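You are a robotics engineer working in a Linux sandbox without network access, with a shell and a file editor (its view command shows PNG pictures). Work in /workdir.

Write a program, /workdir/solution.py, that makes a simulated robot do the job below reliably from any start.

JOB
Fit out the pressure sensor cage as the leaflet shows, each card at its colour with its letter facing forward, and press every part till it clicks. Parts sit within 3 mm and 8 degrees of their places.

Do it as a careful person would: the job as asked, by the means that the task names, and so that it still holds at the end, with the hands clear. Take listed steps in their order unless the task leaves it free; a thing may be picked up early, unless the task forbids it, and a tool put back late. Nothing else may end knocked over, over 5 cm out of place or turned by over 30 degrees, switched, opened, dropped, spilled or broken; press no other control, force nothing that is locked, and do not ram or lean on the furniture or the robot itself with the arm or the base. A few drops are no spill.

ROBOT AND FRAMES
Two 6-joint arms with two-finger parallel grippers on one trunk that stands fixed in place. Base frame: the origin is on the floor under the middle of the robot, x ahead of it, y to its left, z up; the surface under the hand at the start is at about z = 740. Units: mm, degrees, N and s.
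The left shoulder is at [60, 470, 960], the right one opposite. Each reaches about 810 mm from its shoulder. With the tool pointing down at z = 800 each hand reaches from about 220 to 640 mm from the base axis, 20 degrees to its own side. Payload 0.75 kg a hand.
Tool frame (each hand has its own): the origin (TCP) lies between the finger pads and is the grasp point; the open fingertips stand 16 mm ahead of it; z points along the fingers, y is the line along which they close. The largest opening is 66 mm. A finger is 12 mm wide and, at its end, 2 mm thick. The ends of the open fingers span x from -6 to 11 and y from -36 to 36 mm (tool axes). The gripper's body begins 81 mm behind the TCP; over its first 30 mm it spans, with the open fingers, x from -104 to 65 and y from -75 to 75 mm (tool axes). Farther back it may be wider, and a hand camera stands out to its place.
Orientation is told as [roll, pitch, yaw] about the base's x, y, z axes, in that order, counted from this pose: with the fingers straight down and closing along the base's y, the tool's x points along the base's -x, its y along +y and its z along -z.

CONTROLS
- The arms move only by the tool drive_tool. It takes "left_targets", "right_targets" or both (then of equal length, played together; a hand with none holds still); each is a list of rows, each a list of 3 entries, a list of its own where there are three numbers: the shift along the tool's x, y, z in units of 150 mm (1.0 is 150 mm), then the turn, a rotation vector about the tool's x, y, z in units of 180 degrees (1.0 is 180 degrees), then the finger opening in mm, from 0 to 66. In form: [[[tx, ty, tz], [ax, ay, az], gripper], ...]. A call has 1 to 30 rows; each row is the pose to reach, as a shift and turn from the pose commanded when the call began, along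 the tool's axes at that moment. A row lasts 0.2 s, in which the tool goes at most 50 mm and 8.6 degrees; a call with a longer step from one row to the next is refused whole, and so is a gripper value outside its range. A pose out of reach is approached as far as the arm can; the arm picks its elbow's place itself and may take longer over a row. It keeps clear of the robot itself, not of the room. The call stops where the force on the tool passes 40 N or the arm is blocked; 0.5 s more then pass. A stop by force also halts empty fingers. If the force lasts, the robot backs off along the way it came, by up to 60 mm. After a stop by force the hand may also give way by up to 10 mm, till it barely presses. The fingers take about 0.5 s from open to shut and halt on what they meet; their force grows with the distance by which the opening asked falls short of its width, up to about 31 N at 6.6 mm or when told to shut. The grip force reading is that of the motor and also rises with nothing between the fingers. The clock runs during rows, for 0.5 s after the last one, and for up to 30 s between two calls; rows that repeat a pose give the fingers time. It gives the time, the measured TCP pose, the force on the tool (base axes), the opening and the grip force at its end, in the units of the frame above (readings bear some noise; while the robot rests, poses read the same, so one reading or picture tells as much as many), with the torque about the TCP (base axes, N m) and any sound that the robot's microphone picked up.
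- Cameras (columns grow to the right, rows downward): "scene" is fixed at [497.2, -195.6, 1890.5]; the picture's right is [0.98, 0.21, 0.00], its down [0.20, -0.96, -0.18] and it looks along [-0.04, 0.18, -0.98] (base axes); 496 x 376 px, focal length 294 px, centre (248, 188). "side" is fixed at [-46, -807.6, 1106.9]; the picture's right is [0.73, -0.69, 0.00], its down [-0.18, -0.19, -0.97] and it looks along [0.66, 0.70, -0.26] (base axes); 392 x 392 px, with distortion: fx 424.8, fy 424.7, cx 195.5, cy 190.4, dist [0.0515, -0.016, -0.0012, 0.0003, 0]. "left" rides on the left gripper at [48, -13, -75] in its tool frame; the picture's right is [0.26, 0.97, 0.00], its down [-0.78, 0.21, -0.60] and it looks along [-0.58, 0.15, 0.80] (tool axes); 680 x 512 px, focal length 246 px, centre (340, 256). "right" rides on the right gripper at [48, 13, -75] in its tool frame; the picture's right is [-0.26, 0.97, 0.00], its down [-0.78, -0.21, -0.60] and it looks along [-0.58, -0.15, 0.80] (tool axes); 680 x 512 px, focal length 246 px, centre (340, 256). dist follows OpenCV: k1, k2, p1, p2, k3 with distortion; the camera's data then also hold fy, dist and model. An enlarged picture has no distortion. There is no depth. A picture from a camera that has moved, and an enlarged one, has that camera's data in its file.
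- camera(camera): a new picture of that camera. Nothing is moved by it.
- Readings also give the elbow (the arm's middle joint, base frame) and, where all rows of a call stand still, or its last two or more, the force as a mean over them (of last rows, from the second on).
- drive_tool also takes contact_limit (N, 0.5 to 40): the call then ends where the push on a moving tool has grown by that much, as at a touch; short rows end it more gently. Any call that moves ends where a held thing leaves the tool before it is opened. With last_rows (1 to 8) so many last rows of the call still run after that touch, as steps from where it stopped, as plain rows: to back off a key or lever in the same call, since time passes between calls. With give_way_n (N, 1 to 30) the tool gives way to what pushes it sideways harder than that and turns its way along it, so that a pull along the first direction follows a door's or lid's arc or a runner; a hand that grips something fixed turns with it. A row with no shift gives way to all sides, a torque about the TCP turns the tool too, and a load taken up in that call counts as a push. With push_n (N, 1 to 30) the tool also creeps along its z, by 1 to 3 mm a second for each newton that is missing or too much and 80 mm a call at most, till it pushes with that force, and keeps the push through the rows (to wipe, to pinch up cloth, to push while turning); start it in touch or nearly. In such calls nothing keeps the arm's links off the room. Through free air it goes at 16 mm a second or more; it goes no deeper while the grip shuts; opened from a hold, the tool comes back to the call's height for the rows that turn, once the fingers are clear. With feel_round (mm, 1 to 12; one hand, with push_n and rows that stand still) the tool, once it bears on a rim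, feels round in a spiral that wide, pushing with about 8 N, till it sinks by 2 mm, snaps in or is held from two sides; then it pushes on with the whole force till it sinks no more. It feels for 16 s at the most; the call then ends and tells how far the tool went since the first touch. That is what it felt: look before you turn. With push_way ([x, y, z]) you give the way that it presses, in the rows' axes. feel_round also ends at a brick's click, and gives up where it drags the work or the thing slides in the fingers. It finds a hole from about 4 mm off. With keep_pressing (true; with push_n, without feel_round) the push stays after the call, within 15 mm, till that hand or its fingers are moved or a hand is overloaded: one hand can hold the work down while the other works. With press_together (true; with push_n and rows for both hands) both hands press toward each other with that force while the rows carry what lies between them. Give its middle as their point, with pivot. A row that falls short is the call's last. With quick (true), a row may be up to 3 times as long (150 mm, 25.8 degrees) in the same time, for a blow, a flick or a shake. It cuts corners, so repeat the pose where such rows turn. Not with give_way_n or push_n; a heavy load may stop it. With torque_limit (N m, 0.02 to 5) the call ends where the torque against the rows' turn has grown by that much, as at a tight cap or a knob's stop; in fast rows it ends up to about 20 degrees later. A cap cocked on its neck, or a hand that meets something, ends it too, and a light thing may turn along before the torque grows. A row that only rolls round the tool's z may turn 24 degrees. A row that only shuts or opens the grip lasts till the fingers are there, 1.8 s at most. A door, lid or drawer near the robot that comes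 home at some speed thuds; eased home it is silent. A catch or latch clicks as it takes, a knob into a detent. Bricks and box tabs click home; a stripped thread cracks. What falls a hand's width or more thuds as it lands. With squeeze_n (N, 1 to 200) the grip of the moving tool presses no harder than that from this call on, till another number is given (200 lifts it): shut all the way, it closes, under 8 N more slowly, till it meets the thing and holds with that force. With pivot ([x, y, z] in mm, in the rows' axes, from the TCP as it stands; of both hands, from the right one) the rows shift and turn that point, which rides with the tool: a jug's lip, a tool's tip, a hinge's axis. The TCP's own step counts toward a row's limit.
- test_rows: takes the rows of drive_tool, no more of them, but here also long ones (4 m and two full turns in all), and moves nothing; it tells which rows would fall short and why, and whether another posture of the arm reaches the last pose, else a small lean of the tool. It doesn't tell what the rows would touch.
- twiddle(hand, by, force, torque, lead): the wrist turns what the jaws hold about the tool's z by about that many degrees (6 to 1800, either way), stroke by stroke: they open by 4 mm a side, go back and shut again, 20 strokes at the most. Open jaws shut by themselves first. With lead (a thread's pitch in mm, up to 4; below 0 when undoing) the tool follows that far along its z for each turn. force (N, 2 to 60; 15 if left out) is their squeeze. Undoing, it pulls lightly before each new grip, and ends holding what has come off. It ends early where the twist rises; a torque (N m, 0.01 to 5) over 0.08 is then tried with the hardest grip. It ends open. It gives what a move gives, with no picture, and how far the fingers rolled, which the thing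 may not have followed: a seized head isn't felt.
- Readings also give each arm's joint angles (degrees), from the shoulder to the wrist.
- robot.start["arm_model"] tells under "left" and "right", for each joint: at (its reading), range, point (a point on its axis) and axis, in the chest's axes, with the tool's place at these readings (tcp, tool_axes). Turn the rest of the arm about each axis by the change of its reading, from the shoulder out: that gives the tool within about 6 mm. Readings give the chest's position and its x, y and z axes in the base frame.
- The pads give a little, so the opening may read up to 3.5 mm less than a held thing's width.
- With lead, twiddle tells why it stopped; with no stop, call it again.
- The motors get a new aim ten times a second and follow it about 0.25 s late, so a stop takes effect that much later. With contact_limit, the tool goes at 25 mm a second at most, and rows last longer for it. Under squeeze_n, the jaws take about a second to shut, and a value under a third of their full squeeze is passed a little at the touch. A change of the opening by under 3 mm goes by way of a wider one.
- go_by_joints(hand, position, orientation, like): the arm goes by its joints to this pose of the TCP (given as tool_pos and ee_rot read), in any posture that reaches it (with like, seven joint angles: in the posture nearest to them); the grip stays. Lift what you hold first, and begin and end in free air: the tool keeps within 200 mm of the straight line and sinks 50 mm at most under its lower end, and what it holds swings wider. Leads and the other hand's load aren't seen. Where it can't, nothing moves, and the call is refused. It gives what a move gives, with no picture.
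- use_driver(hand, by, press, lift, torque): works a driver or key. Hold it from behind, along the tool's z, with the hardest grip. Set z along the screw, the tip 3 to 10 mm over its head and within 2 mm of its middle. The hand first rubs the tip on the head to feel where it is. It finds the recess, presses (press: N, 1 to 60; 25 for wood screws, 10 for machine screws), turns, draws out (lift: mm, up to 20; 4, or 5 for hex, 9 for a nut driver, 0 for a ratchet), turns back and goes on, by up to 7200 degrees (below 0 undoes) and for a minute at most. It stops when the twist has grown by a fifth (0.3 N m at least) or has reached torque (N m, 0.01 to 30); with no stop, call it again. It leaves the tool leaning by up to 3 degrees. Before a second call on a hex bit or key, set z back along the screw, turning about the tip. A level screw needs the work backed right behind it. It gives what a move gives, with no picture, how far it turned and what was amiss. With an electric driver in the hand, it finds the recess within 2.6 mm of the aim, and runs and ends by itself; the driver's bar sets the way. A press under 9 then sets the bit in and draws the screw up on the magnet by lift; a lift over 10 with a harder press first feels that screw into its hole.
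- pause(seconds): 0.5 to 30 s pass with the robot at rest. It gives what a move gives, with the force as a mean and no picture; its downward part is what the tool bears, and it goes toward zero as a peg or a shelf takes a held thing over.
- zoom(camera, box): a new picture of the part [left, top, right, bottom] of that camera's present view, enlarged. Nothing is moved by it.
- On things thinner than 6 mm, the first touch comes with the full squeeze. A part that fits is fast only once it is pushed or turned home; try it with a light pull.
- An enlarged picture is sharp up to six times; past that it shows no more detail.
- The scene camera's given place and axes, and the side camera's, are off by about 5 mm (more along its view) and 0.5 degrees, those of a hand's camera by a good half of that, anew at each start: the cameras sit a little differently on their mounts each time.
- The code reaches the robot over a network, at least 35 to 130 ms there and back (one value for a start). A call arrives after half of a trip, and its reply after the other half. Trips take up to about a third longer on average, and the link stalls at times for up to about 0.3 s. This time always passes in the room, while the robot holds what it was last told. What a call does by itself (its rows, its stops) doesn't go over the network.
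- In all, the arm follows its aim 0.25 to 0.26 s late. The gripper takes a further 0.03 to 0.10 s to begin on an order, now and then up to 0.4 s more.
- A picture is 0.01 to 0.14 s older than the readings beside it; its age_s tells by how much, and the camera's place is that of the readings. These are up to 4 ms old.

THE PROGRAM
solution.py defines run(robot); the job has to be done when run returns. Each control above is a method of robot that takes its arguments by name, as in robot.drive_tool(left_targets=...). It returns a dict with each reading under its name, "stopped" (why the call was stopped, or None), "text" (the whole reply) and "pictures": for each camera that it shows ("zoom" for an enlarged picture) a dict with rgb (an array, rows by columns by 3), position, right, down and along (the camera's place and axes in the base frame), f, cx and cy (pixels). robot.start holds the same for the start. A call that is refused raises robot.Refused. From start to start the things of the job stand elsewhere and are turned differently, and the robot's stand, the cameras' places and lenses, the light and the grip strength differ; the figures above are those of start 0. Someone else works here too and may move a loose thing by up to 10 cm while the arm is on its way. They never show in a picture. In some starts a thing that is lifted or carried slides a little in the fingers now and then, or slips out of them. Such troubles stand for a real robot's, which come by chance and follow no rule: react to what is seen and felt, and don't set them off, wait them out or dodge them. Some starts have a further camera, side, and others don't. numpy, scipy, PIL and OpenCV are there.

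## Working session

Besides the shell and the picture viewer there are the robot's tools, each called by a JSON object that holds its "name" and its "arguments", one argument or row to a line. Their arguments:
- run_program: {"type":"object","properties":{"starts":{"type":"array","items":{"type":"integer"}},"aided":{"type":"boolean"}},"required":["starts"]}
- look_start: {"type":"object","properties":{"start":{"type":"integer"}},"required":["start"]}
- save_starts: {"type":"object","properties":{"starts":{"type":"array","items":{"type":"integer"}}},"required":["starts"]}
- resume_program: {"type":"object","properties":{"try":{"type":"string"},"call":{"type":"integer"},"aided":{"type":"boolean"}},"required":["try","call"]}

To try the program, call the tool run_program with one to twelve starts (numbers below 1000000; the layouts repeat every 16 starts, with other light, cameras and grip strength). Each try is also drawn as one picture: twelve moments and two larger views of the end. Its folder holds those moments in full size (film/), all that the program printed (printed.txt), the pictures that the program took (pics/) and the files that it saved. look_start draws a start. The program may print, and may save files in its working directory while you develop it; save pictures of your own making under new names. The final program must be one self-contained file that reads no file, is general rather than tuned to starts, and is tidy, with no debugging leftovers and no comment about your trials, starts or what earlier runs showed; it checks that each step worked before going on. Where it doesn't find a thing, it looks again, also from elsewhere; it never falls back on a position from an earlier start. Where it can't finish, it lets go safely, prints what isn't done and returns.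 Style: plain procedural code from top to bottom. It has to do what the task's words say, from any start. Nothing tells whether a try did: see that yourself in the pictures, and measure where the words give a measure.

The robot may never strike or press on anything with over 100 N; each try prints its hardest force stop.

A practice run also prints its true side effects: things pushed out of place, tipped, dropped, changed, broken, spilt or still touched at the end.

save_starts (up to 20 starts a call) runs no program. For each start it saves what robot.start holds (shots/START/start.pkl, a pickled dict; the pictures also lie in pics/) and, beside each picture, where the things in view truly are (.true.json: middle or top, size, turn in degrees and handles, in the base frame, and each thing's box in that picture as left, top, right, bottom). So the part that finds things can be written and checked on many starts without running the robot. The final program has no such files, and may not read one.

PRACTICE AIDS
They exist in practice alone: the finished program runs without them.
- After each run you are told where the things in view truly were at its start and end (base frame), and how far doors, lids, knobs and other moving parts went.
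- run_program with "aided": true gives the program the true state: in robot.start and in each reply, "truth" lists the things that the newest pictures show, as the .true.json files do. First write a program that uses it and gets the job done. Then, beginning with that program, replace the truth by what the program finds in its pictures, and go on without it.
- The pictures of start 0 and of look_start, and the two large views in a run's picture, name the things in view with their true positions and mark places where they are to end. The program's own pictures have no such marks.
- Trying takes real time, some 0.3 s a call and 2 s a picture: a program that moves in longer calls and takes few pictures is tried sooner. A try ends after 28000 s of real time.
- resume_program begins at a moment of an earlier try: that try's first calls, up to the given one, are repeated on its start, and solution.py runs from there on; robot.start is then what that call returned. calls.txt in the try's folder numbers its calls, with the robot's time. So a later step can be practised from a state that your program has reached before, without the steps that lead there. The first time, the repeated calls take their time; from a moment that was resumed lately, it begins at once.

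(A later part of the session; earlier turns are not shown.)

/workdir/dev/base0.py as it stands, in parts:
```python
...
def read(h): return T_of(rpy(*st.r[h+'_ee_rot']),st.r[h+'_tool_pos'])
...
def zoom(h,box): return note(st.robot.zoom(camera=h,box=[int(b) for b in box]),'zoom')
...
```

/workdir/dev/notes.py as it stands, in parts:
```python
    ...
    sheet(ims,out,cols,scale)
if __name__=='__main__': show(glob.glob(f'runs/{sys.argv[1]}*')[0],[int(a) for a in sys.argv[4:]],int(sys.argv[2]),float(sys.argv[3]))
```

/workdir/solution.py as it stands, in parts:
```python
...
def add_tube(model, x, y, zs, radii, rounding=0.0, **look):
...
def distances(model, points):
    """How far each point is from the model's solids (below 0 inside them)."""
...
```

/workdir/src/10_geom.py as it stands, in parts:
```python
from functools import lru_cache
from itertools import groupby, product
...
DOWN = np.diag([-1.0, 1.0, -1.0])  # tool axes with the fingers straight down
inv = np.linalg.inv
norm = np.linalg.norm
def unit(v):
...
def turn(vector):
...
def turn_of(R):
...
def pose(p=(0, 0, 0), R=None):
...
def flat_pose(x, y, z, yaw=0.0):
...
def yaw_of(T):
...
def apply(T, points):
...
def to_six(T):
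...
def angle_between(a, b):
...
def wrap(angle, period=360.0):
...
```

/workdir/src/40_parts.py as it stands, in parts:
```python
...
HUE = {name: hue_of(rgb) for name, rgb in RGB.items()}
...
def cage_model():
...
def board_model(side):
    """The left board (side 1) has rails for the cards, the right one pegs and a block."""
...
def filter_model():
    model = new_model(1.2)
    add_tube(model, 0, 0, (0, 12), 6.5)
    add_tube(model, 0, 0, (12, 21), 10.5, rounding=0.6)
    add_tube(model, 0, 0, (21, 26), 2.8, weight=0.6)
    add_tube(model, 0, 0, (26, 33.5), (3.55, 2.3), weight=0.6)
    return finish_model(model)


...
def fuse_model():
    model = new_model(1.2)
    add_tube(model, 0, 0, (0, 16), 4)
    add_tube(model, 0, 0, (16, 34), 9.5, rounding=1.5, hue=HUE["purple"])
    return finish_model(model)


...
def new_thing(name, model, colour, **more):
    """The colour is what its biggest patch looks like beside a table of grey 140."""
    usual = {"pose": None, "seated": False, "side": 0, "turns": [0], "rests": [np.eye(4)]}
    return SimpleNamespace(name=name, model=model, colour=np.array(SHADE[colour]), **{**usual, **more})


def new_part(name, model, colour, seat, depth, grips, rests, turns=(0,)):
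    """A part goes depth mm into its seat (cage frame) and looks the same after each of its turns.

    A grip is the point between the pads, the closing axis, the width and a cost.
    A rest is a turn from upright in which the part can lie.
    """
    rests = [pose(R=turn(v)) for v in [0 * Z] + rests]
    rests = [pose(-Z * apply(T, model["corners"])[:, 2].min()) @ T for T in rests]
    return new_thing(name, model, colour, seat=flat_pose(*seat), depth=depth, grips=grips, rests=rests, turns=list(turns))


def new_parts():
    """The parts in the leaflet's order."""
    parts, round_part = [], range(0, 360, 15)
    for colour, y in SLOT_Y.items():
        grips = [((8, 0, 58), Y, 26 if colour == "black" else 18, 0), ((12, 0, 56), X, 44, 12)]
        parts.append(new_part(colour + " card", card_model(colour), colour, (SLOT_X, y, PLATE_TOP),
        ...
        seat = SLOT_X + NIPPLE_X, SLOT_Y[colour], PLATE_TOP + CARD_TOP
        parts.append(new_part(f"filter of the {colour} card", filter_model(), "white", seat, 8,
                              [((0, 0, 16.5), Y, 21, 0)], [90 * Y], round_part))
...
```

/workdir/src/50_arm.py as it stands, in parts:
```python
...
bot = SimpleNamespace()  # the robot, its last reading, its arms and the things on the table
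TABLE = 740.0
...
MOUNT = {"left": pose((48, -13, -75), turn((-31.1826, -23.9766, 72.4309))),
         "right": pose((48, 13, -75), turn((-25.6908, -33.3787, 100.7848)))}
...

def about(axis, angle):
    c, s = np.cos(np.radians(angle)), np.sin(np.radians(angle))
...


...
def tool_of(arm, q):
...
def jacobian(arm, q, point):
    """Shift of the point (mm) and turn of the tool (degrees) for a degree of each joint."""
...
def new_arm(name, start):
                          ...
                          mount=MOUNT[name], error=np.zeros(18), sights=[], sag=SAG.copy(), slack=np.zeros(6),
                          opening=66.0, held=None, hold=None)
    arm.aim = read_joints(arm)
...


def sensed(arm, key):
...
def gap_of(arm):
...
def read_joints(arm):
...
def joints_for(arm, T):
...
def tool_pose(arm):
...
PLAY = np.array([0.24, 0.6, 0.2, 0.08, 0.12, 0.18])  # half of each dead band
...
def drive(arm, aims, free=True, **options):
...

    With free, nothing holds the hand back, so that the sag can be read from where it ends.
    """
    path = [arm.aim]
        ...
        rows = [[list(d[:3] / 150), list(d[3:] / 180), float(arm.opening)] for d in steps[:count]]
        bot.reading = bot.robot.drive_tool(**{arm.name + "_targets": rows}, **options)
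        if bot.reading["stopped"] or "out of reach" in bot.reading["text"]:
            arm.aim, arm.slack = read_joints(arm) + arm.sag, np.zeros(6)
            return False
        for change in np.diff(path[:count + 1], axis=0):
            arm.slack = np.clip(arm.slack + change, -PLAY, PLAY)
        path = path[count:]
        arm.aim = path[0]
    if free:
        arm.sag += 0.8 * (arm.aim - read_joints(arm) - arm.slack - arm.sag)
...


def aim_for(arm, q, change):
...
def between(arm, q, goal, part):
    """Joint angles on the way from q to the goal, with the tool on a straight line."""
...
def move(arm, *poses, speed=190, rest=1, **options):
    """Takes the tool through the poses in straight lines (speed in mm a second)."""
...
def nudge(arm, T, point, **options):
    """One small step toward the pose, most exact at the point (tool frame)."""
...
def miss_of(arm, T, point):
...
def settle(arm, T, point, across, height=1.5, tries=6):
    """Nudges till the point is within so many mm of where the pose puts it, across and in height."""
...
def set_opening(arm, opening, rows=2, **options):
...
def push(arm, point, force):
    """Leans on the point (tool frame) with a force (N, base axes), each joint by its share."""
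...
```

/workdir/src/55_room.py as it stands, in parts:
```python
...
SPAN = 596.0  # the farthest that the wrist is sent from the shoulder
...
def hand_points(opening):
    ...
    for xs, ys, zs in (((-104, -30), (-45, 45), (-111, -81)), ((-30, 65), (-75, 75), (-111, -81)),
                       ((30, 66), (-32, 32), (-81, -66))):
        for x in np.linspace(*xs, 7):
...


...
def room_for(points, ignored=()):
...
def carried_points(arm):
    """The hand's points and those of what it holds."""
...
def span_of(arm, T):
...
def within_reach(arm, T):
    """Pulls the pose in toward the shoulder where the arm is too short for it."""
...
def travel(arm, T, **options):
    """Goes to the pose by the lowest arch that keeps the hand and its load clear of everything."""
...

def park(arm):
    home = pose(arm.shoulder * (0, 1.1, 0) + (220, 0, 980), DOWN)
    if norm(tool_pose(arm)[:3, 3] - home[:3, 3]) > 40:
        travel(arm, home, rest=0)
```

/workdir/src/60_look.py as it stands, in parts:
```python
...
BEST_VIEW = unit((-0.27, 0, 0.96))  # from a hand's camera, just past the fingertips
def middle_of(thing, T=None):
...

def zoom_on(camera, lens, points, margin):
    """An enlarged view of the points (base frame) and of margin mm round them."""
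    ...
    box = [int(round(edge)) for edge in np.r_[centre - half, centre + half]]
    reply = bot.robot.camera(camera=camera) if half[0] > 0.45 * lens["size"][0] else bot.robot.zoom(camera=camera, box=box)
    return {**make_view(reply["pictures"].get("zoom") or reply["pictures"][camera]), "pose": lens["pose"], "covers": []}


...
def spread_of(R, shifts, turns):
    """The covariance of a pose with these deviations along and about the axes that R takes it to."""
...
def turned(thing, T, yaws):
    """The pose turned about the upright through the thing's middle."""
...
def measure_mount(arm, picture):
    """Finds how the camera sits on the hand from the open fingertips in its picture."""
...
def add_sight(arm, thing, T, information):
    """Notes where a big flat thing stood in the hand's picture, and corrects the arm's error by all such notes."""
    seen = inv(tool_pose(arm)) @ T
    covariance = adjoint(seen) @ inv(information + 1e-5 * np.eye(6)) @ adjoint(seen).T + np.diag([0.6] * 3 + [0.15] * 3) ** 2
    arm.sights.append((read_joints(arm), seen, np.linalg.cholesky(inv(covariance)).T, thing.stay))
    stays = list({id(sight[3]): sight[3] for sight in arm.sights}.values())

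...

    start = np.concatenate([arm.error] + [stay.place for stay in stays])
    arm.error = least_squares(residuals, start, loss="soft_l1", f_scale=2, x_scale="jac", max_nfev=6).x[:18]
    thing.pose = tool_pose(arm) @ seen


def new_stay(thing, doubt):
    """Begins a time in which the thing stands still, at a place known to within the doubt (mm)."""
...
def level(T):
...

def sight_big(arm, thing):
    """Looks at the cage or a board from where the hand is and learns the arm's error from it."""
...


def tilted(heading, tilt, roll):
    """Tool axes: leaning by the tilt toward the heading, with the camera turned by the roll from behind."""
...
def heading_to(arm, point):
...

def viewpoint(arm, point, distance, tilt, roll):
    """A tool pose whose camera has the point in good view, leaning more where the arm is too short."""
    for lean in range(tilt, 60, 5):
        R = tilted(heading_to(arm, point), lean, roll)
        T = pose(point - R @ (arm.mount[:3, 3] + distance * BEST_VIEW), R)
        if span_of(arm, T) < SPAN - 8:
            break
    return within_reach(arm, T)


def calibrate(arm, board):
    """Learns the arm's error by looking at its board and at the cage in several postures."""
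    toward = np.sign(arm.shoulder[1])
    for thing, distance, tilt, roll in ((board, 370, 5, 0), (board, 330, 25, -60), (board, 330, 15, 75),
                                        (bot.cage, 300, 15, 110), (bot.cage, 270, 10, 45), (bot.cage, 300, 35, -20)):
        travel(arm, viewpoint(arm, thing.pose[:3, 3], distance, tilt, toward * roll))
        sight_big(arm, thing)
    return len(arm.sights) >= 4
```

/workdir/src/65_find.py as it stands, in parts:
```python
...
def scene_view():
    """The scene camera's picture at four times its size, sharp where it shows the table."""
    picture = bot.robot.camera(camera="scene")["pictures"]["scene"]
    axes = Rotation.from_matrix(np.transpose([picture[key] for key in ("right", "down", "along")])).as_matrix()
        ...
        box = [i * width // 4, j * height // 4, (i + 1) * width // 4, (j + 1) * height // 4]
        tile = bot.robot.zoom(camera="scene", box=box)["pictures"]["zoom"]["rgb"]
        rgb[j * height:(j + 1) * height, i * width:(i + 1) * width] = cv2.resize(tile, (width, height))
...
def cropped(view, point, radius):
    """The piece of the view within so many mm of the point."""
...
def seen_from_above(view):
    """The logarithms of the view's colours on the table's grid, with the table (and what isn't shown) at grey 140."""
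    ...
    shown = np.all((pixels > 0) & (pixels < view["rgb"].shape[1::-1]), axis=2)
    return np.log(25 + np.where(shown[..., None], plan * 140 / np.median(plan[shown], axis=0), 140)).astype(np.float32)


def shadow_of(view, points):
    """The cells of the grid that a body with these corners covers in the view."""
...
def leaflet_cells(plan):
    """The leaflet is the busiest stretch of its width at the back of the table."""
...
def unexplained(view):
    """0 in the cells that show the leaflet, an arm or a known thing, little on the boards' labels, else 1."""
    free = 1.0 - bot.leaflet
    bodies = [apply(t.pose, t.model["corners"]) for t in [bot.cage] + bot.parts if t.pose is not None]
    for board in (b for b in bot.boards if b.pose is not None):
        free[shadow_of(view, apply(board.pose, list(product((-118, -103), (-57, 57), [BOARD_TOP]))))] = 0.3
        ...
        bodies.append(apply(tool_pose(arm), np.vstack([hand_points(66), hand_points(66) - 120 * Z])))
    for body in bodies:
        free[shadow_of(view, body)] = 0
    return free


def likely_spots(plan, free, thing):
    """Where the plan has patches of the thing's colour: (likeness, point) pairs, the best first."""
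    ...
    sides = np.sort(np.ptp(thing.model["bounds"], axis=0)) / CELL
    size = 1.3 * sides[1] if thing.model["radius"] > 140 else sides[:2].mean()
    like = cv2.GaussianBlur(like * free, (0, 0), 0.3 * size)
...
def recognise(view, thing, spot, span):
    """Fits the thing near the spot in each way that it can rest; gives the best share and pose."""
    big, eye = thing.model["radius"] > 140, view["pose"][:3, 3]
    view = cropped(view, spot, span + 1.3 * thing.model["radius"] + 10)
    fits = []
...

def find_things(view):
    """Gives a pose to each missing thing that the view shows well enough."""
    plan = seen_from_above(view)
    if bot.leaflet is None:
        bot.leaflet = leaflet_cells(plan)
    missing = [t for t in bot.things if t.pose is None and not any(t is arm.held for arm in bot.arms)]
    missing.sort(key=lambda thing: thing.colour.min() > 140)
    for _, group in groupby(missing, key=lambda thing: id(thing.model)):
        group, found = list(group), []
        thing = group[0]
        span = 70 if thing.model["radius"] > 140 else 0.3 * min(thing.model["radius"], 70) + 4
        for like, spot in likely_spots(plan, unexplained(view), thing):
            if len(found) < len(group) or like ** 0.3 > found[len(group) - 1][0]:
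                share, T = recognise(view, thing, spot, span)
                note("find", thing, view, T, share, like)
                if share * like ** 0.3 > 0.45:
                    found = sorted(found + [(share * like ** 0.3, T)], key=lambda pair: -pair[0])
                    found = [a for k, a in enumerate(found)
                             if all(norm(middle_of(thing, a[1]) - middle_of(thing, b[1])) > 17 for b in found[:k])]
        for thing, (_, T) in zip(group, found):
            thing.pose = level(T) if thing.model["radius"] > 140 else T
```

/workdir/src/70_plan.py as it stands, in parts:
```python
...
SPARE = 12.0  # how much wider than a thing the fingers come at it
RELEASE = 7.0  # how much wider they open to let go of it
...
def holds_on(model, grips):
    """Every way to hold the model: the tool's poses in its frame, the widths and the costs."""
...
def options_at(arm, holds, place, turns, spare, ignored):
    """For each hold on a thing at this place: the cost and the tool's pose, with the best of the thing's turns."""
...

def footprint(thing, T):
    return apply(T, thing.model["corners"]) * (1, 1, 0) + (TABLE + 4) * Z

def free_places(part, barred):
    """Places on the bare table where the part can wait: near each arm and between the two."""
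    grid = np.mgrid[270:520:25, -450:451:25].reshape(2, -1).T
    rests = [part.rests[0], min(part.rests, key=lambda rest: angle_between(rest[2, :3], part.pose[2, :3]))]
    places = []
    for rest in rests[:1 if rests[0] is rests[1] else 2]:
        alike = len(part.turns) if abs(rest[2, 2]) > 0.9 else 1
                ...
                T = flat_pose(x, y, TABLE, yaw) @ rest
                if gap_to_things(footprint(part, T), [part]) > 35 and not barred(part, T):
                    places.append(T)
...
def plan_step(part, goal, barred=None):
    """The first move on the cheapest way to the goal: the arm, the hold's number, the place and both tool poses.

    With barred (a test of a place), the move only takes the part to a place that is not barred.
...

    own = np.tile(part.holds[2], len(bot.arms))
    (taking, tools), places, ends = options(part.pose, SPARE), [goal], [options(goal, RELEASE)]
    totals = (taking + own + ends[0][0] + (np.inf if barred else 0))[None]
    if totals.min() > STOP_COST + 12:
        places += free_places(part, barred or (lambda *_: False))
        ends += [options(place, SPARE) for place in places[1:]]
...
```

View /workdir/dev/m.png

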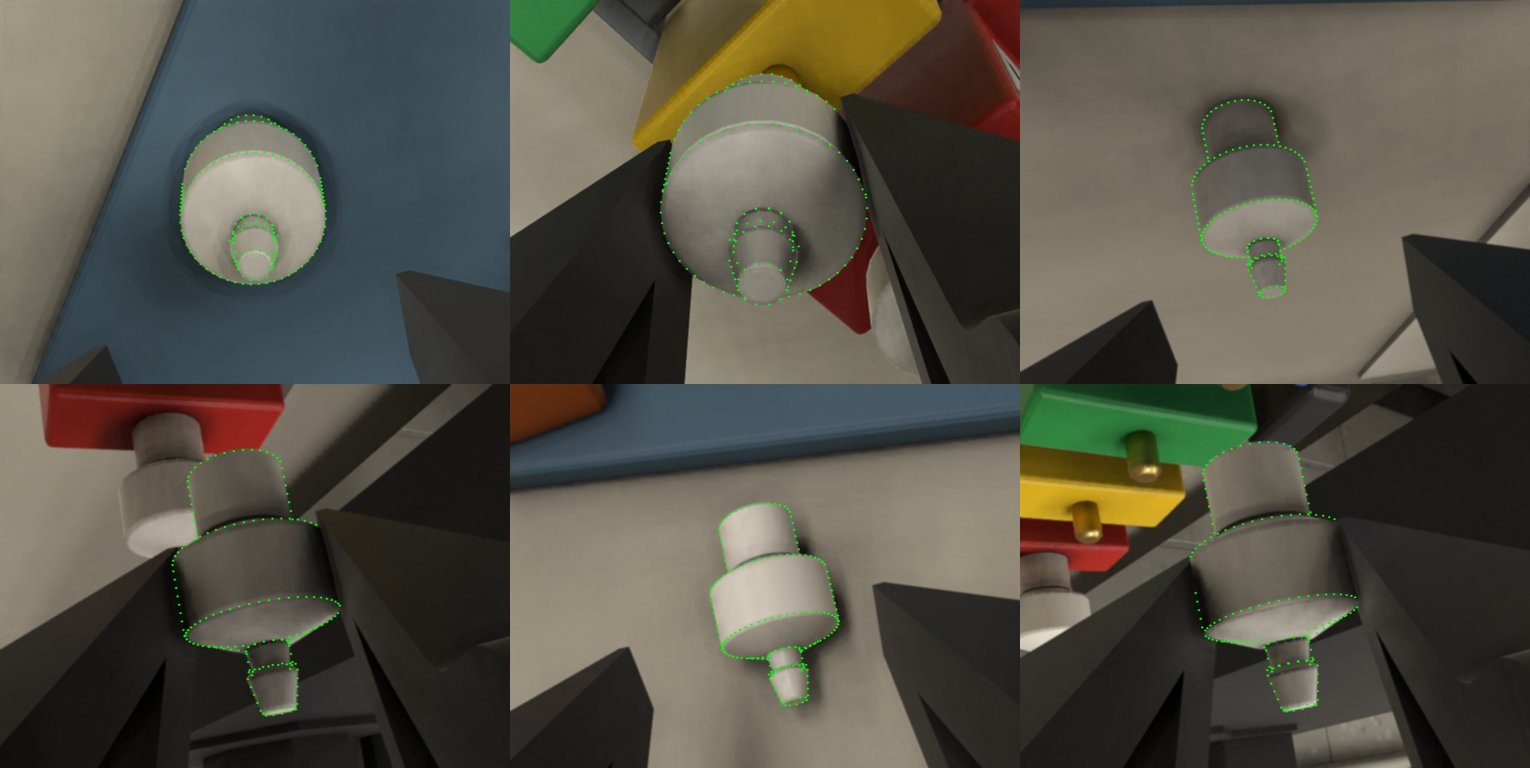

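```bash
cd /workdir && cp -r src /tmp/src_before_full && python - <<'E'
import re
def sub(path, old, new, count=1):
    s=open(path).read(); assert s.count(old)>=1,(path,old); open(path,'w').write(s.replace(old,new,count))
sub('src/10_geom.py','from functools import lru_cache','import re\nfrom functools import lru_cache')
sub('src/40_parts.py','''    add_tube(model, 0, 0, (0, 12), 6.5)
    add_tube(model, 0, 0, (12, 21), 10.5, rounding=0.6)
    add_tube(model, 0, 0, (21, 26), 2.8, weight=0.6)
    add_tube(model, 0, 0, (26, 33.5), (3.55, 2.3), weight=0.6)
''','''    add_tube(model, 0, 0, (0, 11.3), 6.55)
    add_tube(model, 0, 0, (11.3, 21.6), 10.5, rounding=0.5)
    add_tube(model, 0, 0, (21.6, 24.5), (10, 2.85), weight=0.3)
    add_tube(model, 0, 0, (24.5, 27.8), 2.85, weight=0.5)
    add_tube(model, 0, 0, (27.8, 33.4), (3.45, 2.3), weight=0.5)
''')
sub('src/40_parts.py','''    add_tube(model, 0, 0, (0, 16), 4)
    add_tube(model, 0, 0, (16, 34), 9.5, rounding=1.5, hue=HUE["purple"])''','''    add_tube(model, 0, 0, (0, 16), 4, weight=0.5)
    add_tube(model, 0, 0, (16, 34), 9.5, rounding=1.0, hue=HUE["purple"])''')
sub('src/40_parts.py','''    usual = {"pose": None, "seated": False, "side": 0, "turns": [0], "rests": [np.eye(4)]}
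''','''    usual = {"pose": None, "last": np.array([400.0, 0, 740]), "sure": False, "seated": False, "side": 0,
             "big": model["radius"] > 140, "turns": [0], "rests": [np.eye(4)]}
''')
# arm
sub('src/50_arm.py','''def about(axis, angle):''','''class Trouble(Exception):
    """A step went wrong in a way that a new look and a new try may mend."""


def ask(control, **arguments):
    """Calls one of the robot's controls and counts the latches that were heard to take or to let go."""
    try:
        reply = getattr(bot.robot, control)(**arguments)
    except bot.robot.Refused as refusal:
        raise Trouble(f"{control} was refused: {refusal}") from None
    heard = " ".join(re.findall("heard:.*", reply["text"]))
    bot.latches += len(re.findall("snap|click", heard)) - heard.count("pop")
    return reply


def about(axis, angle):''')
sub('src/50_arm.py','opening=66.0, held=None, hold=None)','opening=66.0, held=None, hold=None, width=0.0, origin=None)')
sub('src/50_arm.py','''    With free, nothing holds the hand back, so that the sag can be read from where it ends.
''','''    With free, nothing should hold the hand back, so that the sag can be read from where it ends.
''')
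sub('src/50_arm.py','''        bot.reading = bot.robot.drive_tool(**{arm.name + "_targets": rows}, **options)
        if bot.reading["stopped"] or "out of reach" in bot.reading["text"]:
            arm.aim, arm.slack = read_joints(arm) + arm.sag, np.zeros(6)
            return False
        for change in np.diff(path[:count + 1], axis=0):
            arm.slack = np.clip(arm.slack + change, -PLAY, PLAY)
        path = path[count:]
        arm.aim = path[0]
''','''        bot.reading = ask("drive_tool", **{arm.name + "_targets": rows}, **options)
        for change in np.diff(path[:count + 1], axis=0):
            arm.slack = np.clip(arm.slack + change, -PLAY, PLAY)
        path = path[count:]
        arm.aim = path[0]
        cut_short = bot.reading["stopped"] or "out of reach" in bot.reading["text"]
        if cut_short:
            arm.aim, arm.slack = read_joints(arm) + arm.sag, np.zeros(6)
        if arm.held is not None and gap_of(arm) < arm.width - 5:
            raise Trouble(f"the {arm.held.name} slipped")
        if free and bot.reading["stopped"]:
            raise Trouble(f"the {arm.name} hand was stopped on its way")
        if cut_short:
            return False
''')
s=open('src/50_arm.py').read()
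s=s.rstrip('\n')+'''


def arc_of(arm, point):
    """How the point (tool frame) moves for a degree of the shoulder."""
    return jacobian(arm, read_joints(arm) + arm.error[:6], apply(tool_pose(arm), point))[:3, 1]


def dip(arm, point, depth):
    """Lowers the point by the shoulder alone, along a known arc and with a few newtons at most; gives how far it sank."""
    before, change = apply(tool_pose(arm), point)[2], np.eye(6)[1] * depth / -arc_of(arm, point)[2]
    drive(arm, [aim_for(arm, read_joints(arm) + change, change)], free=False)
    return before - apply(tool_pose(arm), point)[2]
'''
open('src/50_arm.py','w').write(s)
# room
sub('src/55_room.py','''                       ((30, 66), (-32, 32), (-81, -66))):''','''                       ((30, 66), (-32, 32), (-81, -66)), ((-45, 45), (-45, 45), (-215, -160))):''')
sub('src/55_room.py','''def park(arm):
    home = pose(arm.shoulder * (0, 1.1, 0) + (220, 0, 980), DOWN)
    if norm(tool_pose(arm)[:3, 3] - home[:3, 3]) > 40:
        travel(arm, home, rest=0)
''','''def make_way_for(working):
    """Parks each arm but this one beside the stand."""
    for arm in bot.arms:
        home = pose(arm.shoulder * (0, 1.1, 0) + (220, 0, 980), DOWN)
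        if arm is not working and norm(tool_pose(arm)[:3, 3] - home[:3, 3]) > 40:
            travel(arm, home, rest=0)
''')
# look
sub('src/60_look.py','''    reply = bot.robot.camera(camera=camera) if half[0] > 0.45 * lens["size"][0] else bot.robot.zoom(camera=camera, box=box)
''','''    reply = ask("camera", camera=camera) if half[0] > 0.45 * lens["size"][0] else ask("zoom", camera=camera, box=box)
''')
sub('src/60_look.py','''def zoom_on(''','''def corners_of(thing):
    return apply(thing.pose, thing.model["corners"])


def put(thing, T, sure=True):
    """Notes a thing's pose (None where it is unknown); seated parts go with the cage."""
    thing.pose, thing.sure = T, sure and T is not None
    if T is not None:
        thing.last = middle_of(thing)
    for part in bot.parts if thing is bot.cage else ():
        if part.seated:
            part.pose = None if T is None else T @ part.seat


def zoom_on(''')
sub('src/60_look.py','''    """Notes where a big flat thing stood in the hand's picture, and corrects the arm's error by all such notes."""
''','''    """Notes where a big flat thing stood in the hand's picture, and corrects the arm's error by all such notes.

    Gives the worst disagreement among them, in standard deviations.
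    """
''')
sub('src/60_look.py','''    arm.error = least_squares(residuals, start, loss="soft_l1", f_scale=2, x_scale="jac", max_nfev=6).x[:18]
    thing.pose = tool_pose(arm) @ seen
''','''    solution = least_squares(residuals, start, loss="soft_l1", f_scale=2, x_scale="jac", max_nfev=6)
    arm.error = solution.x[:18]
    put(thing, tool_pose(arm) @ seen)
    return np.abs(solution.fun).max()
''')
s=open('src/60_look.py').read()
a=s.index('def sight_big('); b=s.index('def tilted(')
s=s[:a]+s[b:]
a=s.index('def viewpoint(')
s=s[:a]+'''def viewpoint(arm, point, distance, tilt, roll):
    """A tool pose whose camera has the point in good view, leaning more where the arm is too short."""
    for lean in range(tilt, 60, 5):
        R = tilted(heading_to(arm, point), lean, roll * np.sign(arm.shoulder[1]))
        T = pose(point - R @ (arm.mount[:3, 3] + distance * BEST_VIEW), R)
        if span_of(arm, T) < SPAN - 8:
            break
    T = within_reach(arm, T)
    cramped = distance < 400 and room_for(apply(T, carried_points(arm))) < 25
    return viewpoint(arm, point, distance + 30, tilt, roll) if cramped else T


def calibrate(arm, board):
    """Learns the arm's error by looking at its board and at the cage in several postures; tells whether the looks agree."""
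    arm.sights, arm.error, misfit = [], np.zeros(18), np.inf
    board = bot.cage if board.pose is None else board
    for thing, distance, tilt, roll in ((board, 370, 5, 0), (board, 330, 25, -60), (board, 330, 15, 75),
                                        (bot.cage, 300, 15, 110), (bot.cage, 270, 10, 45), (bot.cage, 300, 35, -20)):
        travel(arm, viewpoint(arm, thing.pose[:3, 3], distance, tilt, roll))
        margin, span, height, lean = (20, 25, 5, 1.5) if len(arm.sights) > 2 else (45, 50, 15, 4)
        view = hand_view(arm, corners_of(thing), margin)
        guesses = turned(thing, level(thing.pose), (0, -3, 3, -6, 6))
        share, T, information = fit_resting([view], thing, guesses, span, height, lean)
        if share > 0.6:
            misfit = add_sight(arm, thing, T, information)
    return len(arm.sights) > 4 and misfit < 7
'''
open('src/60_look.py','w').write(s)
# find
sub('src/65_find.py','bot.robot.camera(camera="scene")','ask("camera", camera="scene")')
sub('src/65_find.py','bot.robot.zoom(camera="scene", box=box)','ask("zoom", camera="scene", box=box)')
sub('src/65_find.py','''    return np.log(25 + np.where(shown[..., None], plan * 140 / np.median(plan[shown], axis=0), 140)).astype(np.float32)
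''','''    bare = shown.copy()
    for thing in [bot.cage] + bot.boards:
        if thing.pose is not None:
            bare &= ~shadow_of(view, corners_of(thing))
    table = np.median(plan[bare], axis=0) if bare.sum() > 100 else 140
    return np.log(25 + np.where(shown[..., None], plan * 140 / table, 140)).astype(np.float32)
''')
sub('src/65_find.py','''    """0 in the cells that show the leaflet, an arm or a known thing, little on the boards' labels, else 1."""
    free = 1.0 - bot.leaflet
    bodies = [apply(t.pose, t.model["corners"]) for t in [bot.cage] + bot.parts if t.pose is not None]
''','''    """0 in the cells that show the leaflet, an arm or a known thing; little on labels and where looks were in vain."""
    free = 1.0 - bot.leaflet
    bodies = [corners_of(t) for t in [bot.cage] + bot.parts if t.pose is not None]
''')
sub('src/65_find.py','''    for body in bodies:
        free[shadow_of(view, body)] = 0
''','''    for body in bodies:
        free[shadow_of(view, body)] = 0
    for point in bot.vain_looks:
        free[shadow_of(view, point + list(product((-16, 16), (-16, 16), [0])))] *= 0.3
''')
sub('src/65_find.py','''size = 1.3 * sides[1] if thing.model["radius"] > 140 else''','size = 1.3 * sides[1] if thing.big else')
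sub('src/65_find.py','''    big, eye = thing.model["radius"] > 140, view["pose"][:3, 3]
''','''    big, eye = thing.big, view["pose"][:3, 3]
''')
s=open('src/65_find.py').read()
a=s.index('def find_things(')
s=s[:a]+'''def find_things(view):
    """Gives a pose to each missing thing that the view shows well enough."""
    plan = seen_from_above(view)
    if bot.leaflet is None:
        bot.leaflet = leaflet_cells(plan)
    missing = [t for t in bot.things if t.pose is None and not t.seated and not any(t is arm.held for arm in bot.arms)]
    missing.sort(key=lambda thing: thing.colour.min() > 140)
    for _, group in groupby(missing, key=lambda thing: id(thing.model)):
        group, found = list(group), []
        thing = group[0]
        span = 70 if thing.big else 0.3 * min(thing.model["radius"], 70) + 4
        for like, spot in likely_spots(plan, unexplained(view), thing):
            if len(found) < len(group) or like ** 0.3 > found[len(group) - 1][0]:
                share, T = recognise(view, thing, spot, span)
                if share * like ** 0.3 > 0.45:
                    found = sorted(found + [(share * like ** 0.3, T)], key=lambda pair: -pair[0])
                    found = [a for k, a in enumerate(found)
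                             if all(norm(middle_of(thing, a[1]) - middle_of(thing, b[1])) > 17 for b in found[:k])]
        for thing, (_, T) in zip(group, found):
            put(thing, level(T) if thing.big else T, sure=False)
            if thing.big:
                new_stay(thing, 25 if view["covers"] else 3)


def survey():
    """Brings all poses up to date from the scene camera."""
    make_way_for(None)
    view = scene_view()
    for thing in bot.things:
        if thing.pose is not None and not thing.seated:
            piece = cropped(view, middle_of(thing), thing.model["radius"] + 25)
            if fit_resting([piece], thing, [thing.pose], 12)[0] < 0.5:
                put(thing, None)
    find_things(view)


def go_and_view(point, distance, roll):
    """Takes the nearer empty hand to where it sees the point, and gives that arm."""
    arm = min(bot.arms, key=lambda arm: (arm.held is not None, norm(point - arm.shoulder)))
    make_way_for(arm)
    arm.opening = 66
    travel(arm, viewpoint(arm, point, distance, 5, roll))
    return arm


def search(thing):
    """Looks for a missing thing with the scene camera, then with the hands, outward from where it last was."""
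    survey()
    spots = [np.array([x, y, TABLE]) for x in (290, 470, 650) for y in (-480, -250, 0, 250, 480)]
    spots = [thing.last] + sorted(spots, key=lambda spot: norm(spot - thing.last))
    for spot, roll in [(spots[0], 120)] + [(spot, 0) for spot in spots]:
        if thing.pose is None:
            arm = go_and_view(spot, 330, roll)
            find_things(hand_view(arm, [spot], 400 if thing.big else 140))


def inspect(thing):
    """Sees from close by, if need be from a second side, exactly where and how the thing rests."""
    for roll in (0, 120):
        arm = go_and_view(thing.last, 300 if thing.big else 230, roll)
        view = hand_view(arm, corners_of(thing), 35)
        share, T = recognise(view, thing, thing.last, 25)
        if share > (0.72 if roll == 0 else 0.55):
            return put(thing, T)
    bot.vain_looks += [] if thing.big else [thing.last]
    put(thing, None)


def locate(thing):
    """Makes sure of a thing's pose."""
    for _ in range(4):
        if thing.pose is None:
            search(thing)
        if thing.pose is not None and not thing.sure:
            inspect(thing)
        if thing.sure:
            return
    raise Trouble(f"the {thing.name} is not to be found")
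'''
open('src/65_find.py','w').write(s)
# plan
sub('src/70_plan.py','''    grid = np.mgrid[270:520:25, -450:451:25].reshape(2, -1).T
    rests = [part.rests[0], min(part.rests, key=lambda rest: angle_between(rest[2, :3], part.pose[2, :3]))]
''','''    grid = np.mgrid[270:520:25, -450:451:25].reshape(2, -1).T
    steady = [rest for rest in part.rests if rest[2, 2] > -0.5]
    rests = [part.rests[0], min(steady, key=lambda rest: angle_between(rest[2, :3], now[2, :3]))]
''')
sub('src/70_plan.py','''def free_places(part, barred):
    """Places on the bare table where the part can wait: near each arm and between the two."""''','''def free_places(part, now, barred=None):
    """Places on the bare table where the part can wait, upright or lying as it does now: near each arm and between them."""''')
sub('src/70_plan.py','''> 35 and not barred(part, T):''','''> 35 and not (barred and barred(part, T)):''')
sub('src/70_plan.py','''    totals = (taking + own + ends[0][0] + (np.inf if barred else 0))[None]
''','''    ends[0][0] += flat_view_cost(ends[0][1], goal)
    totals = (taking + own + ends[0][0] + (np.inf if barred else 0))[None]
''')
sub('src/70_plan.py','free_places(part, barred or (lambda *_: False))','free_places(part, part.pose, barred)')
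sub('src/70_plan.py','''def footprint(''','''def flat_view_cost(tools, seat):
    """A seat that the hand's camera sees at a flat angle is hard to hit."""
    eyes = tools[:, :3, 3] + tools[:, :3, :3] @ (48, 0, -75)
    return np.maximum(angle_between(eyes - seat[:3, 3], Z) - 40, 0) ** 2 / 6


def footprint(''')
sub('src/70_plan.py','''    """The first move on the cheapest way to the goal: the arm, the hold's number, the place and both tool poses.
''','''    """The first move on the cheapest way to the goal: the arm, the hold, its width and both tool poses.
''')
sub('src/70_plan.py','''    own = np.tile(part.holds[2], len(bot.arms))
''','''    part.holds = part.holds or holds_on(part.model, part.grips)
    own = np.tile(part.holds[2], len(bot.arms))
''')
sub('src/40_parts.py','''    return new_thing(name, model, colour, seat=flat_pose(*seat), depth=depth, grips=grips, rests=rests, turns=list(turns))
''','''    return new_thing(name, model, colour, seat=flat_pose(*seat), depth=depth, grips=grips, holds=None, rests=rests,
                     turns=list(turns))
''')
E
cat > src/80_handle.py <<'E'


# ---------------------------------------------------------------- taking and setting down

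PADS = np.array([3.0, 0, 8])  # the middle of the grip, in the tool frame


def look_at(arm, thing, span=12, view=None):
    """Corrects the pose of a resting thing from the hand's picture; tells whether it was seen there."""
    view = view or hand_view(arm, corners_of(thing), span + 4)
    if arm.held is not None:
        view = {**view, "covers": view["covers"] + [(arm.held.model, inv(arm.mount) @ arm.hold)]}
    round_part = len(thing.turns) > 2 and abs(thing.pose[2, 2]) > 0.9
    guesses = turned(thing, thing.pose, (0,) if round_part else (0, -4, 4, -8, 8))
    share, T, _ = fit_resting([view], thing, guesses, span, lean=1.5)
    put(thing, T if share > 0.55 else thing.pose, sure=share > 0.55)
    return thing.sure


def look_at_held(arm, view=None):
    """Corrects how the part lies between the fingers; tells whether it was seen there."""
    model = arm.held.model
    view = view or hand_view(arm, apply(tool_pose(arm) @ arm.hold, model["corners"]), 10)
    slides = [(0, 0, 0)] + list(product((-6, 0, 6), (-3, 3, 9), range(-30, 31, 10)))
    best, hold = 0.5, None
    for x, z, angle in slides:
        guess = pose(PADS + (x, 0, z), turn(angle * Y)) @ pose(-PADS) @ arm.hold
        prior, spread = inv(arm.mount) @ guess, spread_of(guess, (3, 0.7, 3), (1.5, 5, 1.5))
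        T, _, share, count = fit_pose([view], model, prior, prior, spread, 4, view["covers"])
        share = share * min(1, count / 40) - 0.05 * (z != 0)
        if share > best:
            best, hold = share, arm.mount @ T
        if z == 0 and share > 0.8:
            break
    arm.hold = arm.hold if hold is None else hold
    return hold is not None


def approach(arm, thing, hold, opening):
    """Looks at the thing from just short of the hold, then brings the open fingers there."""
    make_way_for(arm)
    arm.opening = opening
    for _ in range(3):
        expected = thing.pose @ hold
        travel(arm, within_reach(arm, expected @ pose(-45 * Z)))
        if not look_at(arm, thing):
            raise Trouble(f"the {thing.name} is not where it was")
        goal = thing.pose @ hold
        if norm((goal - expected)[:3, 3]) < 7:
            break
    if span_of(arm, goal) > SPAN + 5:
        raise Trouble(f"the {thing.name} lies too far for this hold")
    thing.sure = False
    move(arm, goal @ pose(-16 * Z), speed=90)
    settle(arm, goal @ pose(-16 * Z), 16 * Z, 1.5, 3, tries=3)
    move(arm, goal, speed=50)
    if not settle(arm, goal, PADS, 1.2, 1.2, tries=4) and norm(miss_of(arm, goal, PADS)) > 4:
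        back_off(arm)
        raise Trouble(f"the fingers did not get round the {thing.name}")


def back_off(arm):
    move(arm, within_reach(arm, tool_pose(arm) @ pose(-45 * Z)), speed=100)


def let_go(arm, spare):
    arm.held = None
    set_opening(arm, min(66, arm.width + spare))
    back_off(arm)


def grip(arm, thing, hold, width):
    approach(arm, thing, hold, width + SPARE)
    arm.width = width
    set_opening(arm, 0, rows=4)
    if not -4 < gap_of(arm) - width < 2:
        let_go(arm, SPARE + max(0, gap_of(arm) - width))
        raise Trouble(f"the fingers missed the {thing.name}")


def take(part, step):
    """Grips and lifts the part as the step says; gives the pose in which the step leaves the part."""
    arm = step.arm
    grip(arm, part, inv(part.pose) @ step.start, step.width)
    arm.held, arm.hold, arm.origin = part, inv(step.hold), (part.pose, tool_pose(arm))
    put(part, None)
    move(arm, within_reach(arm, pose(24 * Z) @ tool_pose(arm)), speed=80)
    return step.end @ arm.hold


def option_for(arm, place, spare):
    """The cost and the tool's pose for bringing the held part to the place."""
    costs, tools = options_at(arm, (inv(arm.hold)[None], [arm.width], None), place, arm.held.turns, spare, [arm.held])
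    return costs[0], tools[0]


def suited(arm, place, planned, spare):
    """The place, turned anew if the tool can't come to it as planned any more."""
    change = to_six(inv(planned) @ place @ inv(arm.hold))
    if norm(change[:3]) < 12 and norm(change[3:]) < 7:
        return place
    cost, tool = option_for(arm, place, spare)
    if not np.isfinite(cost):
        raise Trouble(f"the {arm.held.name} has to be taken anew")
    return tool @ arm.hold


def set_down(arm, place, goal):
    """Lowers the held part onto the table, with the tool near the goal, and lets go of it."""
    part = arm.held
    middle = apply(inv(goal), middle_of(part, place))
    travel(arm, pose(5 * Z) @ goal, speed=120)
    settle(arm, pose(5 * Z) @ goal, middle, 3, 3, tries=2)
    for _ in range(6):
        if dip(arm, middle, 5) < 1 and miss_of(arm, goal, middle)[2] < 3:
            break
    put(part, pose(miss_of(arm, goal, middle) * (1, 1, 0)) @ place, sure=False)
    let_go(arm, SPARE + 4)
    look_at(arm, part)


def stage(arm, place):
    """Carries the held part to a place where it can wait or be taken anew."""
    planned = place @ inv(arm.hold)
    travel(arm, within_reach(arm, pose(25 * Z) @ planned))
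    look_at_held(arm)
    place = suited(arm, place, planned, SPARE)
    set_down(arm, place, place @ inv(arm.hold))


def free_hand(arm):
    """Ends whatever hold the hand has: a part goes onto a free place, or else back to where it came from."""
    part = arm.held
    if part is not None and gap_of(arm) > 2.5:
        arm.width = gap_of(arm)
        look_at_held(arm)
        options = [option_for(arm, place, SPARE) for place in free_places(part, tool_pose(arm) @ arm.hold)]
        cost, goal = min(options + [(1e9, None)], key=lambda option: option[0])
        set_down(arm, *(arm.origin if goal is None else (goal @ arm.hold, goal)))
    elif part is not None:
        part.last = tool_pose(arm)[:3, 3] * (1, 1, 0) + TABLE * Z
        arm.held = None
        set_opening(arm, SPARE)
    elif arm.opening == 0:
        let_go(arm, RELEASE)
E
cat > src/85_fit.py <<'E'


# ---------------------------------------------------------------- fitting a part


def line_up(arm, spin):
    """Brings the held part over its seat, looking at it and at the cage on the way down; gives the seat's pose."""
    part, cage = arm.held, bot.cage
    top = max(corners_of(thing)[:, 2].max() for thing in bot.things if thing is cage or thing.seated)
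    high = top + 16 > (cage.pose @ part.seat)[2, 3] + part.depth + 22
    for _ in range(5):
        seat = cage.pose @ part.seat @ spin
        planned = seat @ inv(arm.hold)
        travel(arm, within_reach(arm, pose(Z * (top + 16 - seat[2, 3] if high else part.depth + 14)) @ planned))
        view = hand_view(arm, np.vstack([corners_of(cage), apply(tool_pose(arm) @ arm.hold, part.model["corners"])]), 14)
        if not look_at_held(arm, view if high else None):
            raise Trouble(f"the {part.name} is not seen between the fingers")
        if not look_at(arm, cage, view=view):
            locate(cage)
            make_way_for(arm)
        seat = suited(arm, cage.pose @ part.seat @ spin, planned, RELEASE - 3)
        spin = inv(cage.pose @ part.seat) @ seat
        if norm((seat @ inv(arm.hold) - planned)[:3, 3]) < 8:
            if not high:
                return seat
            high = False
    raise Trouble(f"the {part.name} does not come to rest over its seat")


def rub(arm, foot):
    """Slides the foot round on the rim under the light push that it has; the arm gives more across than along itself."""
    q, along = read_joints(arm), unit((tool_pose(arm)[:3, 3] - arm.shoulder) * (1, 1, 0))
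    J = jacobian(arm, q, apply(tool_of(arm, q), foot))
    shifts = [size * (3 * np.cos(a) * along + 6 * np.sin(a) * np.cross(Z, along))
              for size, a in zip(np.r_[np.linspace(0.5, 1, 11), 0], np.arange(12) * np.pi / 3)]
    drive(arm, [arm.aim + np.linalg.lstsq(J, np.r_[shift, 0, 0, 0], rcond=1e-3)[0] for shift in shifts], free=False)


def enter(arm, rim, reach):
    """Dips the held part into its seat; rim is the tool's pose at the first touch. Tells whether it went in."""
    foot = arm.hold[:3, 3]
    arc = arc_of(arm, foot) / arc_of(arm, foot)[2]
    move(arm, pose(3.5 * arc) @ rim, speed=60, rest=0)
    for _ in range(5):
        miss, twist = miss_of(arm, rim, foot), turn_of(tool_pose(arm) @ inv(rim))
        if norm(miss - miss[2] * arc) + abs(np.radians(twist[2])) * reach < 0.8 and 1.8 < miss[2] < 6.5:
            break
        nudge(arm, pose(3.5 * arc) @ rim, foot)
    rubbed = False
    for depth in (5.5, 5, 6, 6):
        sank, height = dip(arm, foot, depth), miss_of(arm, rim, foot)[2]
        if height < -2.8:
            return True
        if sank < 0.7 and height < 2.5:
            if rubbed:
                break
            rub(arm, foot)
            rubbed = True
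    return False


def press_home(arm, home, latches):
    """Presses the part, which has entered its seat, harder and harder till it clicks; tells whether it did."""
    foot = arm.hold[:3, 3]
    home = pose(miss_of(arm, home, foot) * (0.5, 0.5, 0)) @ home
    if miss_of(arm, home, foot)[2] > 8:
        move(arm, pose(4 * Z) @ home, speed=40, free=False)
    for force in range(5, 24, 3):
        if bot.latches > latches or (force > 11 and miss_of(arm, home, foot)[2] > 6):
            break
        push(arm, foot, -force * Z)
    if bot.latches > latches:
        return True
    push(arm, foot, 0 * Z)
    move(arm, pose((arm.held.depth + 4) * Z) @ home, speed=40, free=False)
    return False


def check_seat(arm, part, latches):
    """Lets go of the part that has clicked, under a light push, and sees that it stays."""
    arm.held = None
    put(part, bot.cage.pose @ part.seat)
    push(arm, arm.hold[:3, 3], -3 * Z)
    let_go(arm, RELEASE)
    seen = look_at(arm, part, 8) and look_at(arm, bot.cage)
    off = norm((part.pose - bot.cage.pose @ part.seat)[:3, 3]) if seen else 0
    part.seated = bot.latches > latches and off < 4
    put(bot.cage, bot.cage.pose, bot.cage.sure)


def fit_in(arm, place):
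    """Puts the held part into its seat, feeling for it in a widening spiral, and presses it home."""
    part, latches = arm.held, bot.latches
    reach = 0 if len(part.turns) > 2 else part.model["bounds"][1, :2].max()
    for k in range(16):
        if k % 4 == 0:
            spin = inv(bot.cage.pose @ part.seat) @ place
            place = line_up(arm, pose(R=spin[:3, :3]))
        size = 0.6 * np.sqrt(max(k - 1, 0))
        twist = np.degrees(0.6 * size * np.sin(1.7 * k) / reach) if reach else 0
        home = place @ flat_pose(size * np.cos(2.4 * k), size * np.sin(2.4 * k), 0, twist) @ inv(arm.hold)
        entered = enter(arm, pose(part.depth * place[:3, 2]) @ home, reach) or bot.latches > latches
        if entered and press_home(arm, home, latches):
            return check_seat(arm, part, latches)
    move(arm, pose((part.depth + 14) * Z) @ home, speed=60, free=False)
    raise Trouble(f"the {part.name} does not go in")


def move_aside(part, barred):
    """Takes a loose part to a place that is not barred; tells whether there was a way."""
    step = plan_step(part, bot.work @ part.seat, barred)
    if step is not None:
        stage(step.arm, take(part, step))
    return step is not None


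def make_room(part):
    """Takes away the nearest loose part that may keep the fingers from this one."""
    def near(other, T):
        return distances(part.model, apply(inv(part.pose) @ T, other.model["corners"])).min()

    others = [other for other in bot.parts if other is not part and not other.seated and other.pose is not None]
    for other in sorted(others, key=lambda other: near(other, other.pose)):
        if near(other, other.pose) < 60:
            locate(other)
            if part.pose is None or move_aside(other, lambda other, T: near(other, T) < 90):
                return
    put(part, None)
    raise Trouble(f"there is no way to take the {part.name}")


def advance(part):
    """Makes one move toward the part's seat; tells whether the part is seated."""
    locate(bot.cage)
    locate(part)
    step = plan_step(part, bot.cage.pose @ part.seat)
    if step is None:
        make_room(part)
    elif step.final:
        fit_in(step.arm, take(part, step))
    else:
        stage(step.arm, take(part, step))
    return part.seated
E
cat > src/88_cage.py <<'E'


# ---------------------------------------------------------------- moving the cage
# Where it stands, the hands reach the cage only at a slant, so it is drawn near for the work and pushed back after it.


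def in_the_way(part, T):
    """Whether the part at T lies on the cage's way to the work place."""
    ends = [apply(bot.cage.pose, list(product((-80, 0), (-165, 165), [0]))),
            apply(bot.work, list(product((-90, 75), (-185, 185), [0])))]
    way = cv2.convexHull(np.vstack(ends)[:, :2].astype(np.float32))
    return any(cv2.pointPolygonTest(way, point, False) >= 0 for point in footprint(part, T)[::5, :2].tolist())


def clear_the_way():
    """Takes one part off the cage's way; tells whether the way was clear."""
    for part in bot.parts:
        if part.pose is not None and in_the_way(part, part.pose):
            locate(part)
            if in_the_way(part, part.pose) and move_aside(part, in_the_way):
                return False
    return True


def haul(arm, T):
    """Slides the cage with the hand till the tool is at the pose, making up for what the joints give."""
    push(arm, PADS, -6 * unit(miss_of(arm, T, PADS) * (1, 1, 0)))
    left, stalls = np.inf, 0
    while stalls < 3:
        before, left = left, norm(miss_of(arm, T, PADS)[:2])
        stalls += before - left < 5
        q = read_joints(arm)
        step = between(arm, q, joints_for(arm, T), min(1, 35 / left)) - q
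        if left < 8 or not drive(arm, list(np.linspace(arm.aim, arm.aim + step, 4)[1:]), free=False):
            break
    push(arm, PADS, 0 * Z)


def near_enough(T, limit):
    return norm((bot.cage.pose - T)[:2, 3]) < limit and abs(wrap(yaw_of(bot.cage.pose) - yaw_of(T))) < 20


def draw_cage_near():
    """Draws the cage to the work place by one of its dividers; tells whether it is there."""
    cage = bot.cage
    locate(cage)
    if near_enough(bot.work, 30):
        return True
    if not clear_the_way():
        return False
    holds = holds_on(cage.model, [((x, y, 28), Y, 13.5, 0.3 * abs(y)) for y in (20.5, -12.5) for x in (-12, 5)])
    costs = [holds[2] + options_at(arm, holds, cage.pose, [0], SPARE, [])[0]
             + options_at(arm, holds, bot.work, [0], SPARE, bot.things)[0] for arm in bot.arms]
    side, k = np.unravel_index(np.argmin(costs), np.shape(costs))
    if not np.isfinite(costs[side][k]):
        put(cage, None)
        raise Trouble("there is no way to take hold of the cage")
    arm, bot.home = bot.arms[side], level(cage.pose) if bot.home is None else bot.home
    grip(arm, cage, holds[0][k], 13.5)
    hold = inv(cage.pose) @ tool_pose(arm)
    haul(arm, bot.work @ hold)
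    put(cage, level(tool_pose(arm) @ inv(hold)), sure=False)
    let_go(arm, RELEASE)
    return look_at(arm, cage, 25) and near_enough(bot.work, 30)


def push_cage_back():
    """Pushes the cage back with the open fingertips on its front wall; tells whether it is where it stood."""
    cage = bot.cage
    locate(cage)
    if near_enough(bot.home, 35):
        return True
    way = (bot.home - cage.pose)[:2, 3]
    goal = flat_pose(*bot.home[:2, 3], TABLE, np.clip(np.degrees(np.arctan2(way[1], way[0])), -12, 12))
    holds = [pose((-37, 0, 26), tilted(0, tilt, 0)) @ pose((2.5, 0, -16)) for tilt in range(15, 50, 5)]
    holds = np.array(holds), np.full(len(holds), 60), None
    arm = min(bot.arms, key=lambda arm: norm(goal[:3, 3] - arm.shoulder))
    first, last = options_at(arm, holds, cage.pose, [0], 0, [])[0], options_at(arm, holds, goal, [0], 0, bot.things)[0]
    if not np.isfinite(first.min() + last.min()):
        raise Trouble("there is no way to push the cage")
    approach(arm, cage, holds[0][first.argmin()], 60)
    haul(arm, goal @ holds[0][last.argmin()])
    put(cage, level(tool_pose(arm) @ inv(holds[0][last.argmin()])) @ pose(-4 * X), sure=False)
    move(arm, pose(-12 * X) @ tool_pose(arm), speed=60)
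    back_off(arm)
    return look_at(arm, cage, 25) and near_enough(bot.home, 35)
E
cat > src/90_job.py <<'E'


# ---------------------------------------------------------------- the job


def set_up(robot):
    bot.robot, bot.reading = robot, robot.start
    bot.arms = [new_arm(name, robot.start) for name in ("left", "right")]
    bot.cage, bot.parts = new_thing("cage", cage_model(), "grey"), new_parts()
    bot.boards = [new_thing("parts board", board_model(side), "board", side=side) for side in (1, -1)]
    bot.things = [bot.cage] + bot.boards + bot.parts
    bot.latches, bot.leaflet, bot.vain_looks, bot.home, bot.work = 0, None, [], None, None


def learn_arm(arm, board):
    """Finds how the hand's camera is mounted and how the arm errs; tells whether that worked."""
    if bot.cage.pose is None:
        search(bot.cage)
    if bot.cage.pose is None:
        raise Trouble("the cage is not to be found")
    make_way_for(arm)
    if arm.mount is MOUNT[arm.name] and not measure_mount(arm, bot.robot.start["pictures"][arm.name]):
        measure_mount(arm, ask("camera", camera=arm.name)["pictures"][arm.name])
    if calibrate(arm, board):
        return True
    put(bot.cage, None)
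    put(board, None)
    return False


def choose_work_place():
    survey()
    locate(bot.cage)
    bot.work = flat_pose(325, np.clip(0.7 * bot.cage.pose[1, 3], -45, 45), TABLE)
    return True


def free_hands():
    for arm in bot.arms:
        free_hand(arm)
    make_way_for(None)
    return True


def persist(step, *arguments, tries=12):
    """Repeats the step till it tells that it is done, freeing the hands after any trouble."""
    for _ in range(tries):
        try:
            for arm in bot.arms:
                free_hand(arm)
            if step(*arguments):
                return True
        except Trouble as trouble:
            print(f"Trouble: {trouble}.")
    return False


def run(robot):
    set_up(robot)
    ready = (all(persist(learn_arm, arm, board, tries=4) for arm, board in zip(bot.arms, bot.boards))
             and persist(choose_work_place, tries=3) and persist(draw_cage_near, tries=20))
    for part in bot.parts:
        ready = ready and persist(advance, part)
    back = bot.home is None or persist(push_cage_back, tries=4)
    persist(free_hands, tries=3)
    undone = [f"the {part.name} is not fitted" for part in bot.parts if not part.seated]
    undone += ["a fitted part was heard to come loose"] * (bot.latches < sum(part.seated for part in bot.parts))
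    undone += ["the cage is not back where it stood"] * (not back)
    print("Not done: " + "; ".join(undone) + "." if undone else "All parts are fitted and have clicked.")
E
cat > dev/logs.py <<'E'

import pickle,time,os,traceback
np.set_printoptions(precision=2,suppress=True,linewidth=200)
def plog(*a): print(f"{bot.reading['time_s']:6.1f}",*a,file=open('log.txt','a'))
DEV=SimpleNamespace(view=None,fit=None,rim=None,n=0,real=time.time())
_ask=ask
def ask(control,**kw):
    r=_ask(control,**kw)
    extra=[l for l in r['text'].split('\n') if l.startswith(('heard','stopped')) or 'out of reach' in l]
    if extra: plog('  !',control,*[e[:110] for e in extra])
    return r
_drive=drive
def drive(arm,aims,free=True,**kw):
    try: return _drive(arm,aims,free,**kw)
    finally:
        q=read_joints(arm); more=''
        if DEV.rim is not None and arm.held is not None:
            m=miss_of(arm,DEV.rim,arm.hold[:3,3]); r=unit((DEV.rim[:3,3]-arm.shoulder)*(1,1,0))
            more=f'miss {np.array([m@r,m@np.cross(Z,r),m[2],turn_of(tool_pose(arm)@inv(DEV.rim))[2]])}'
        import sys
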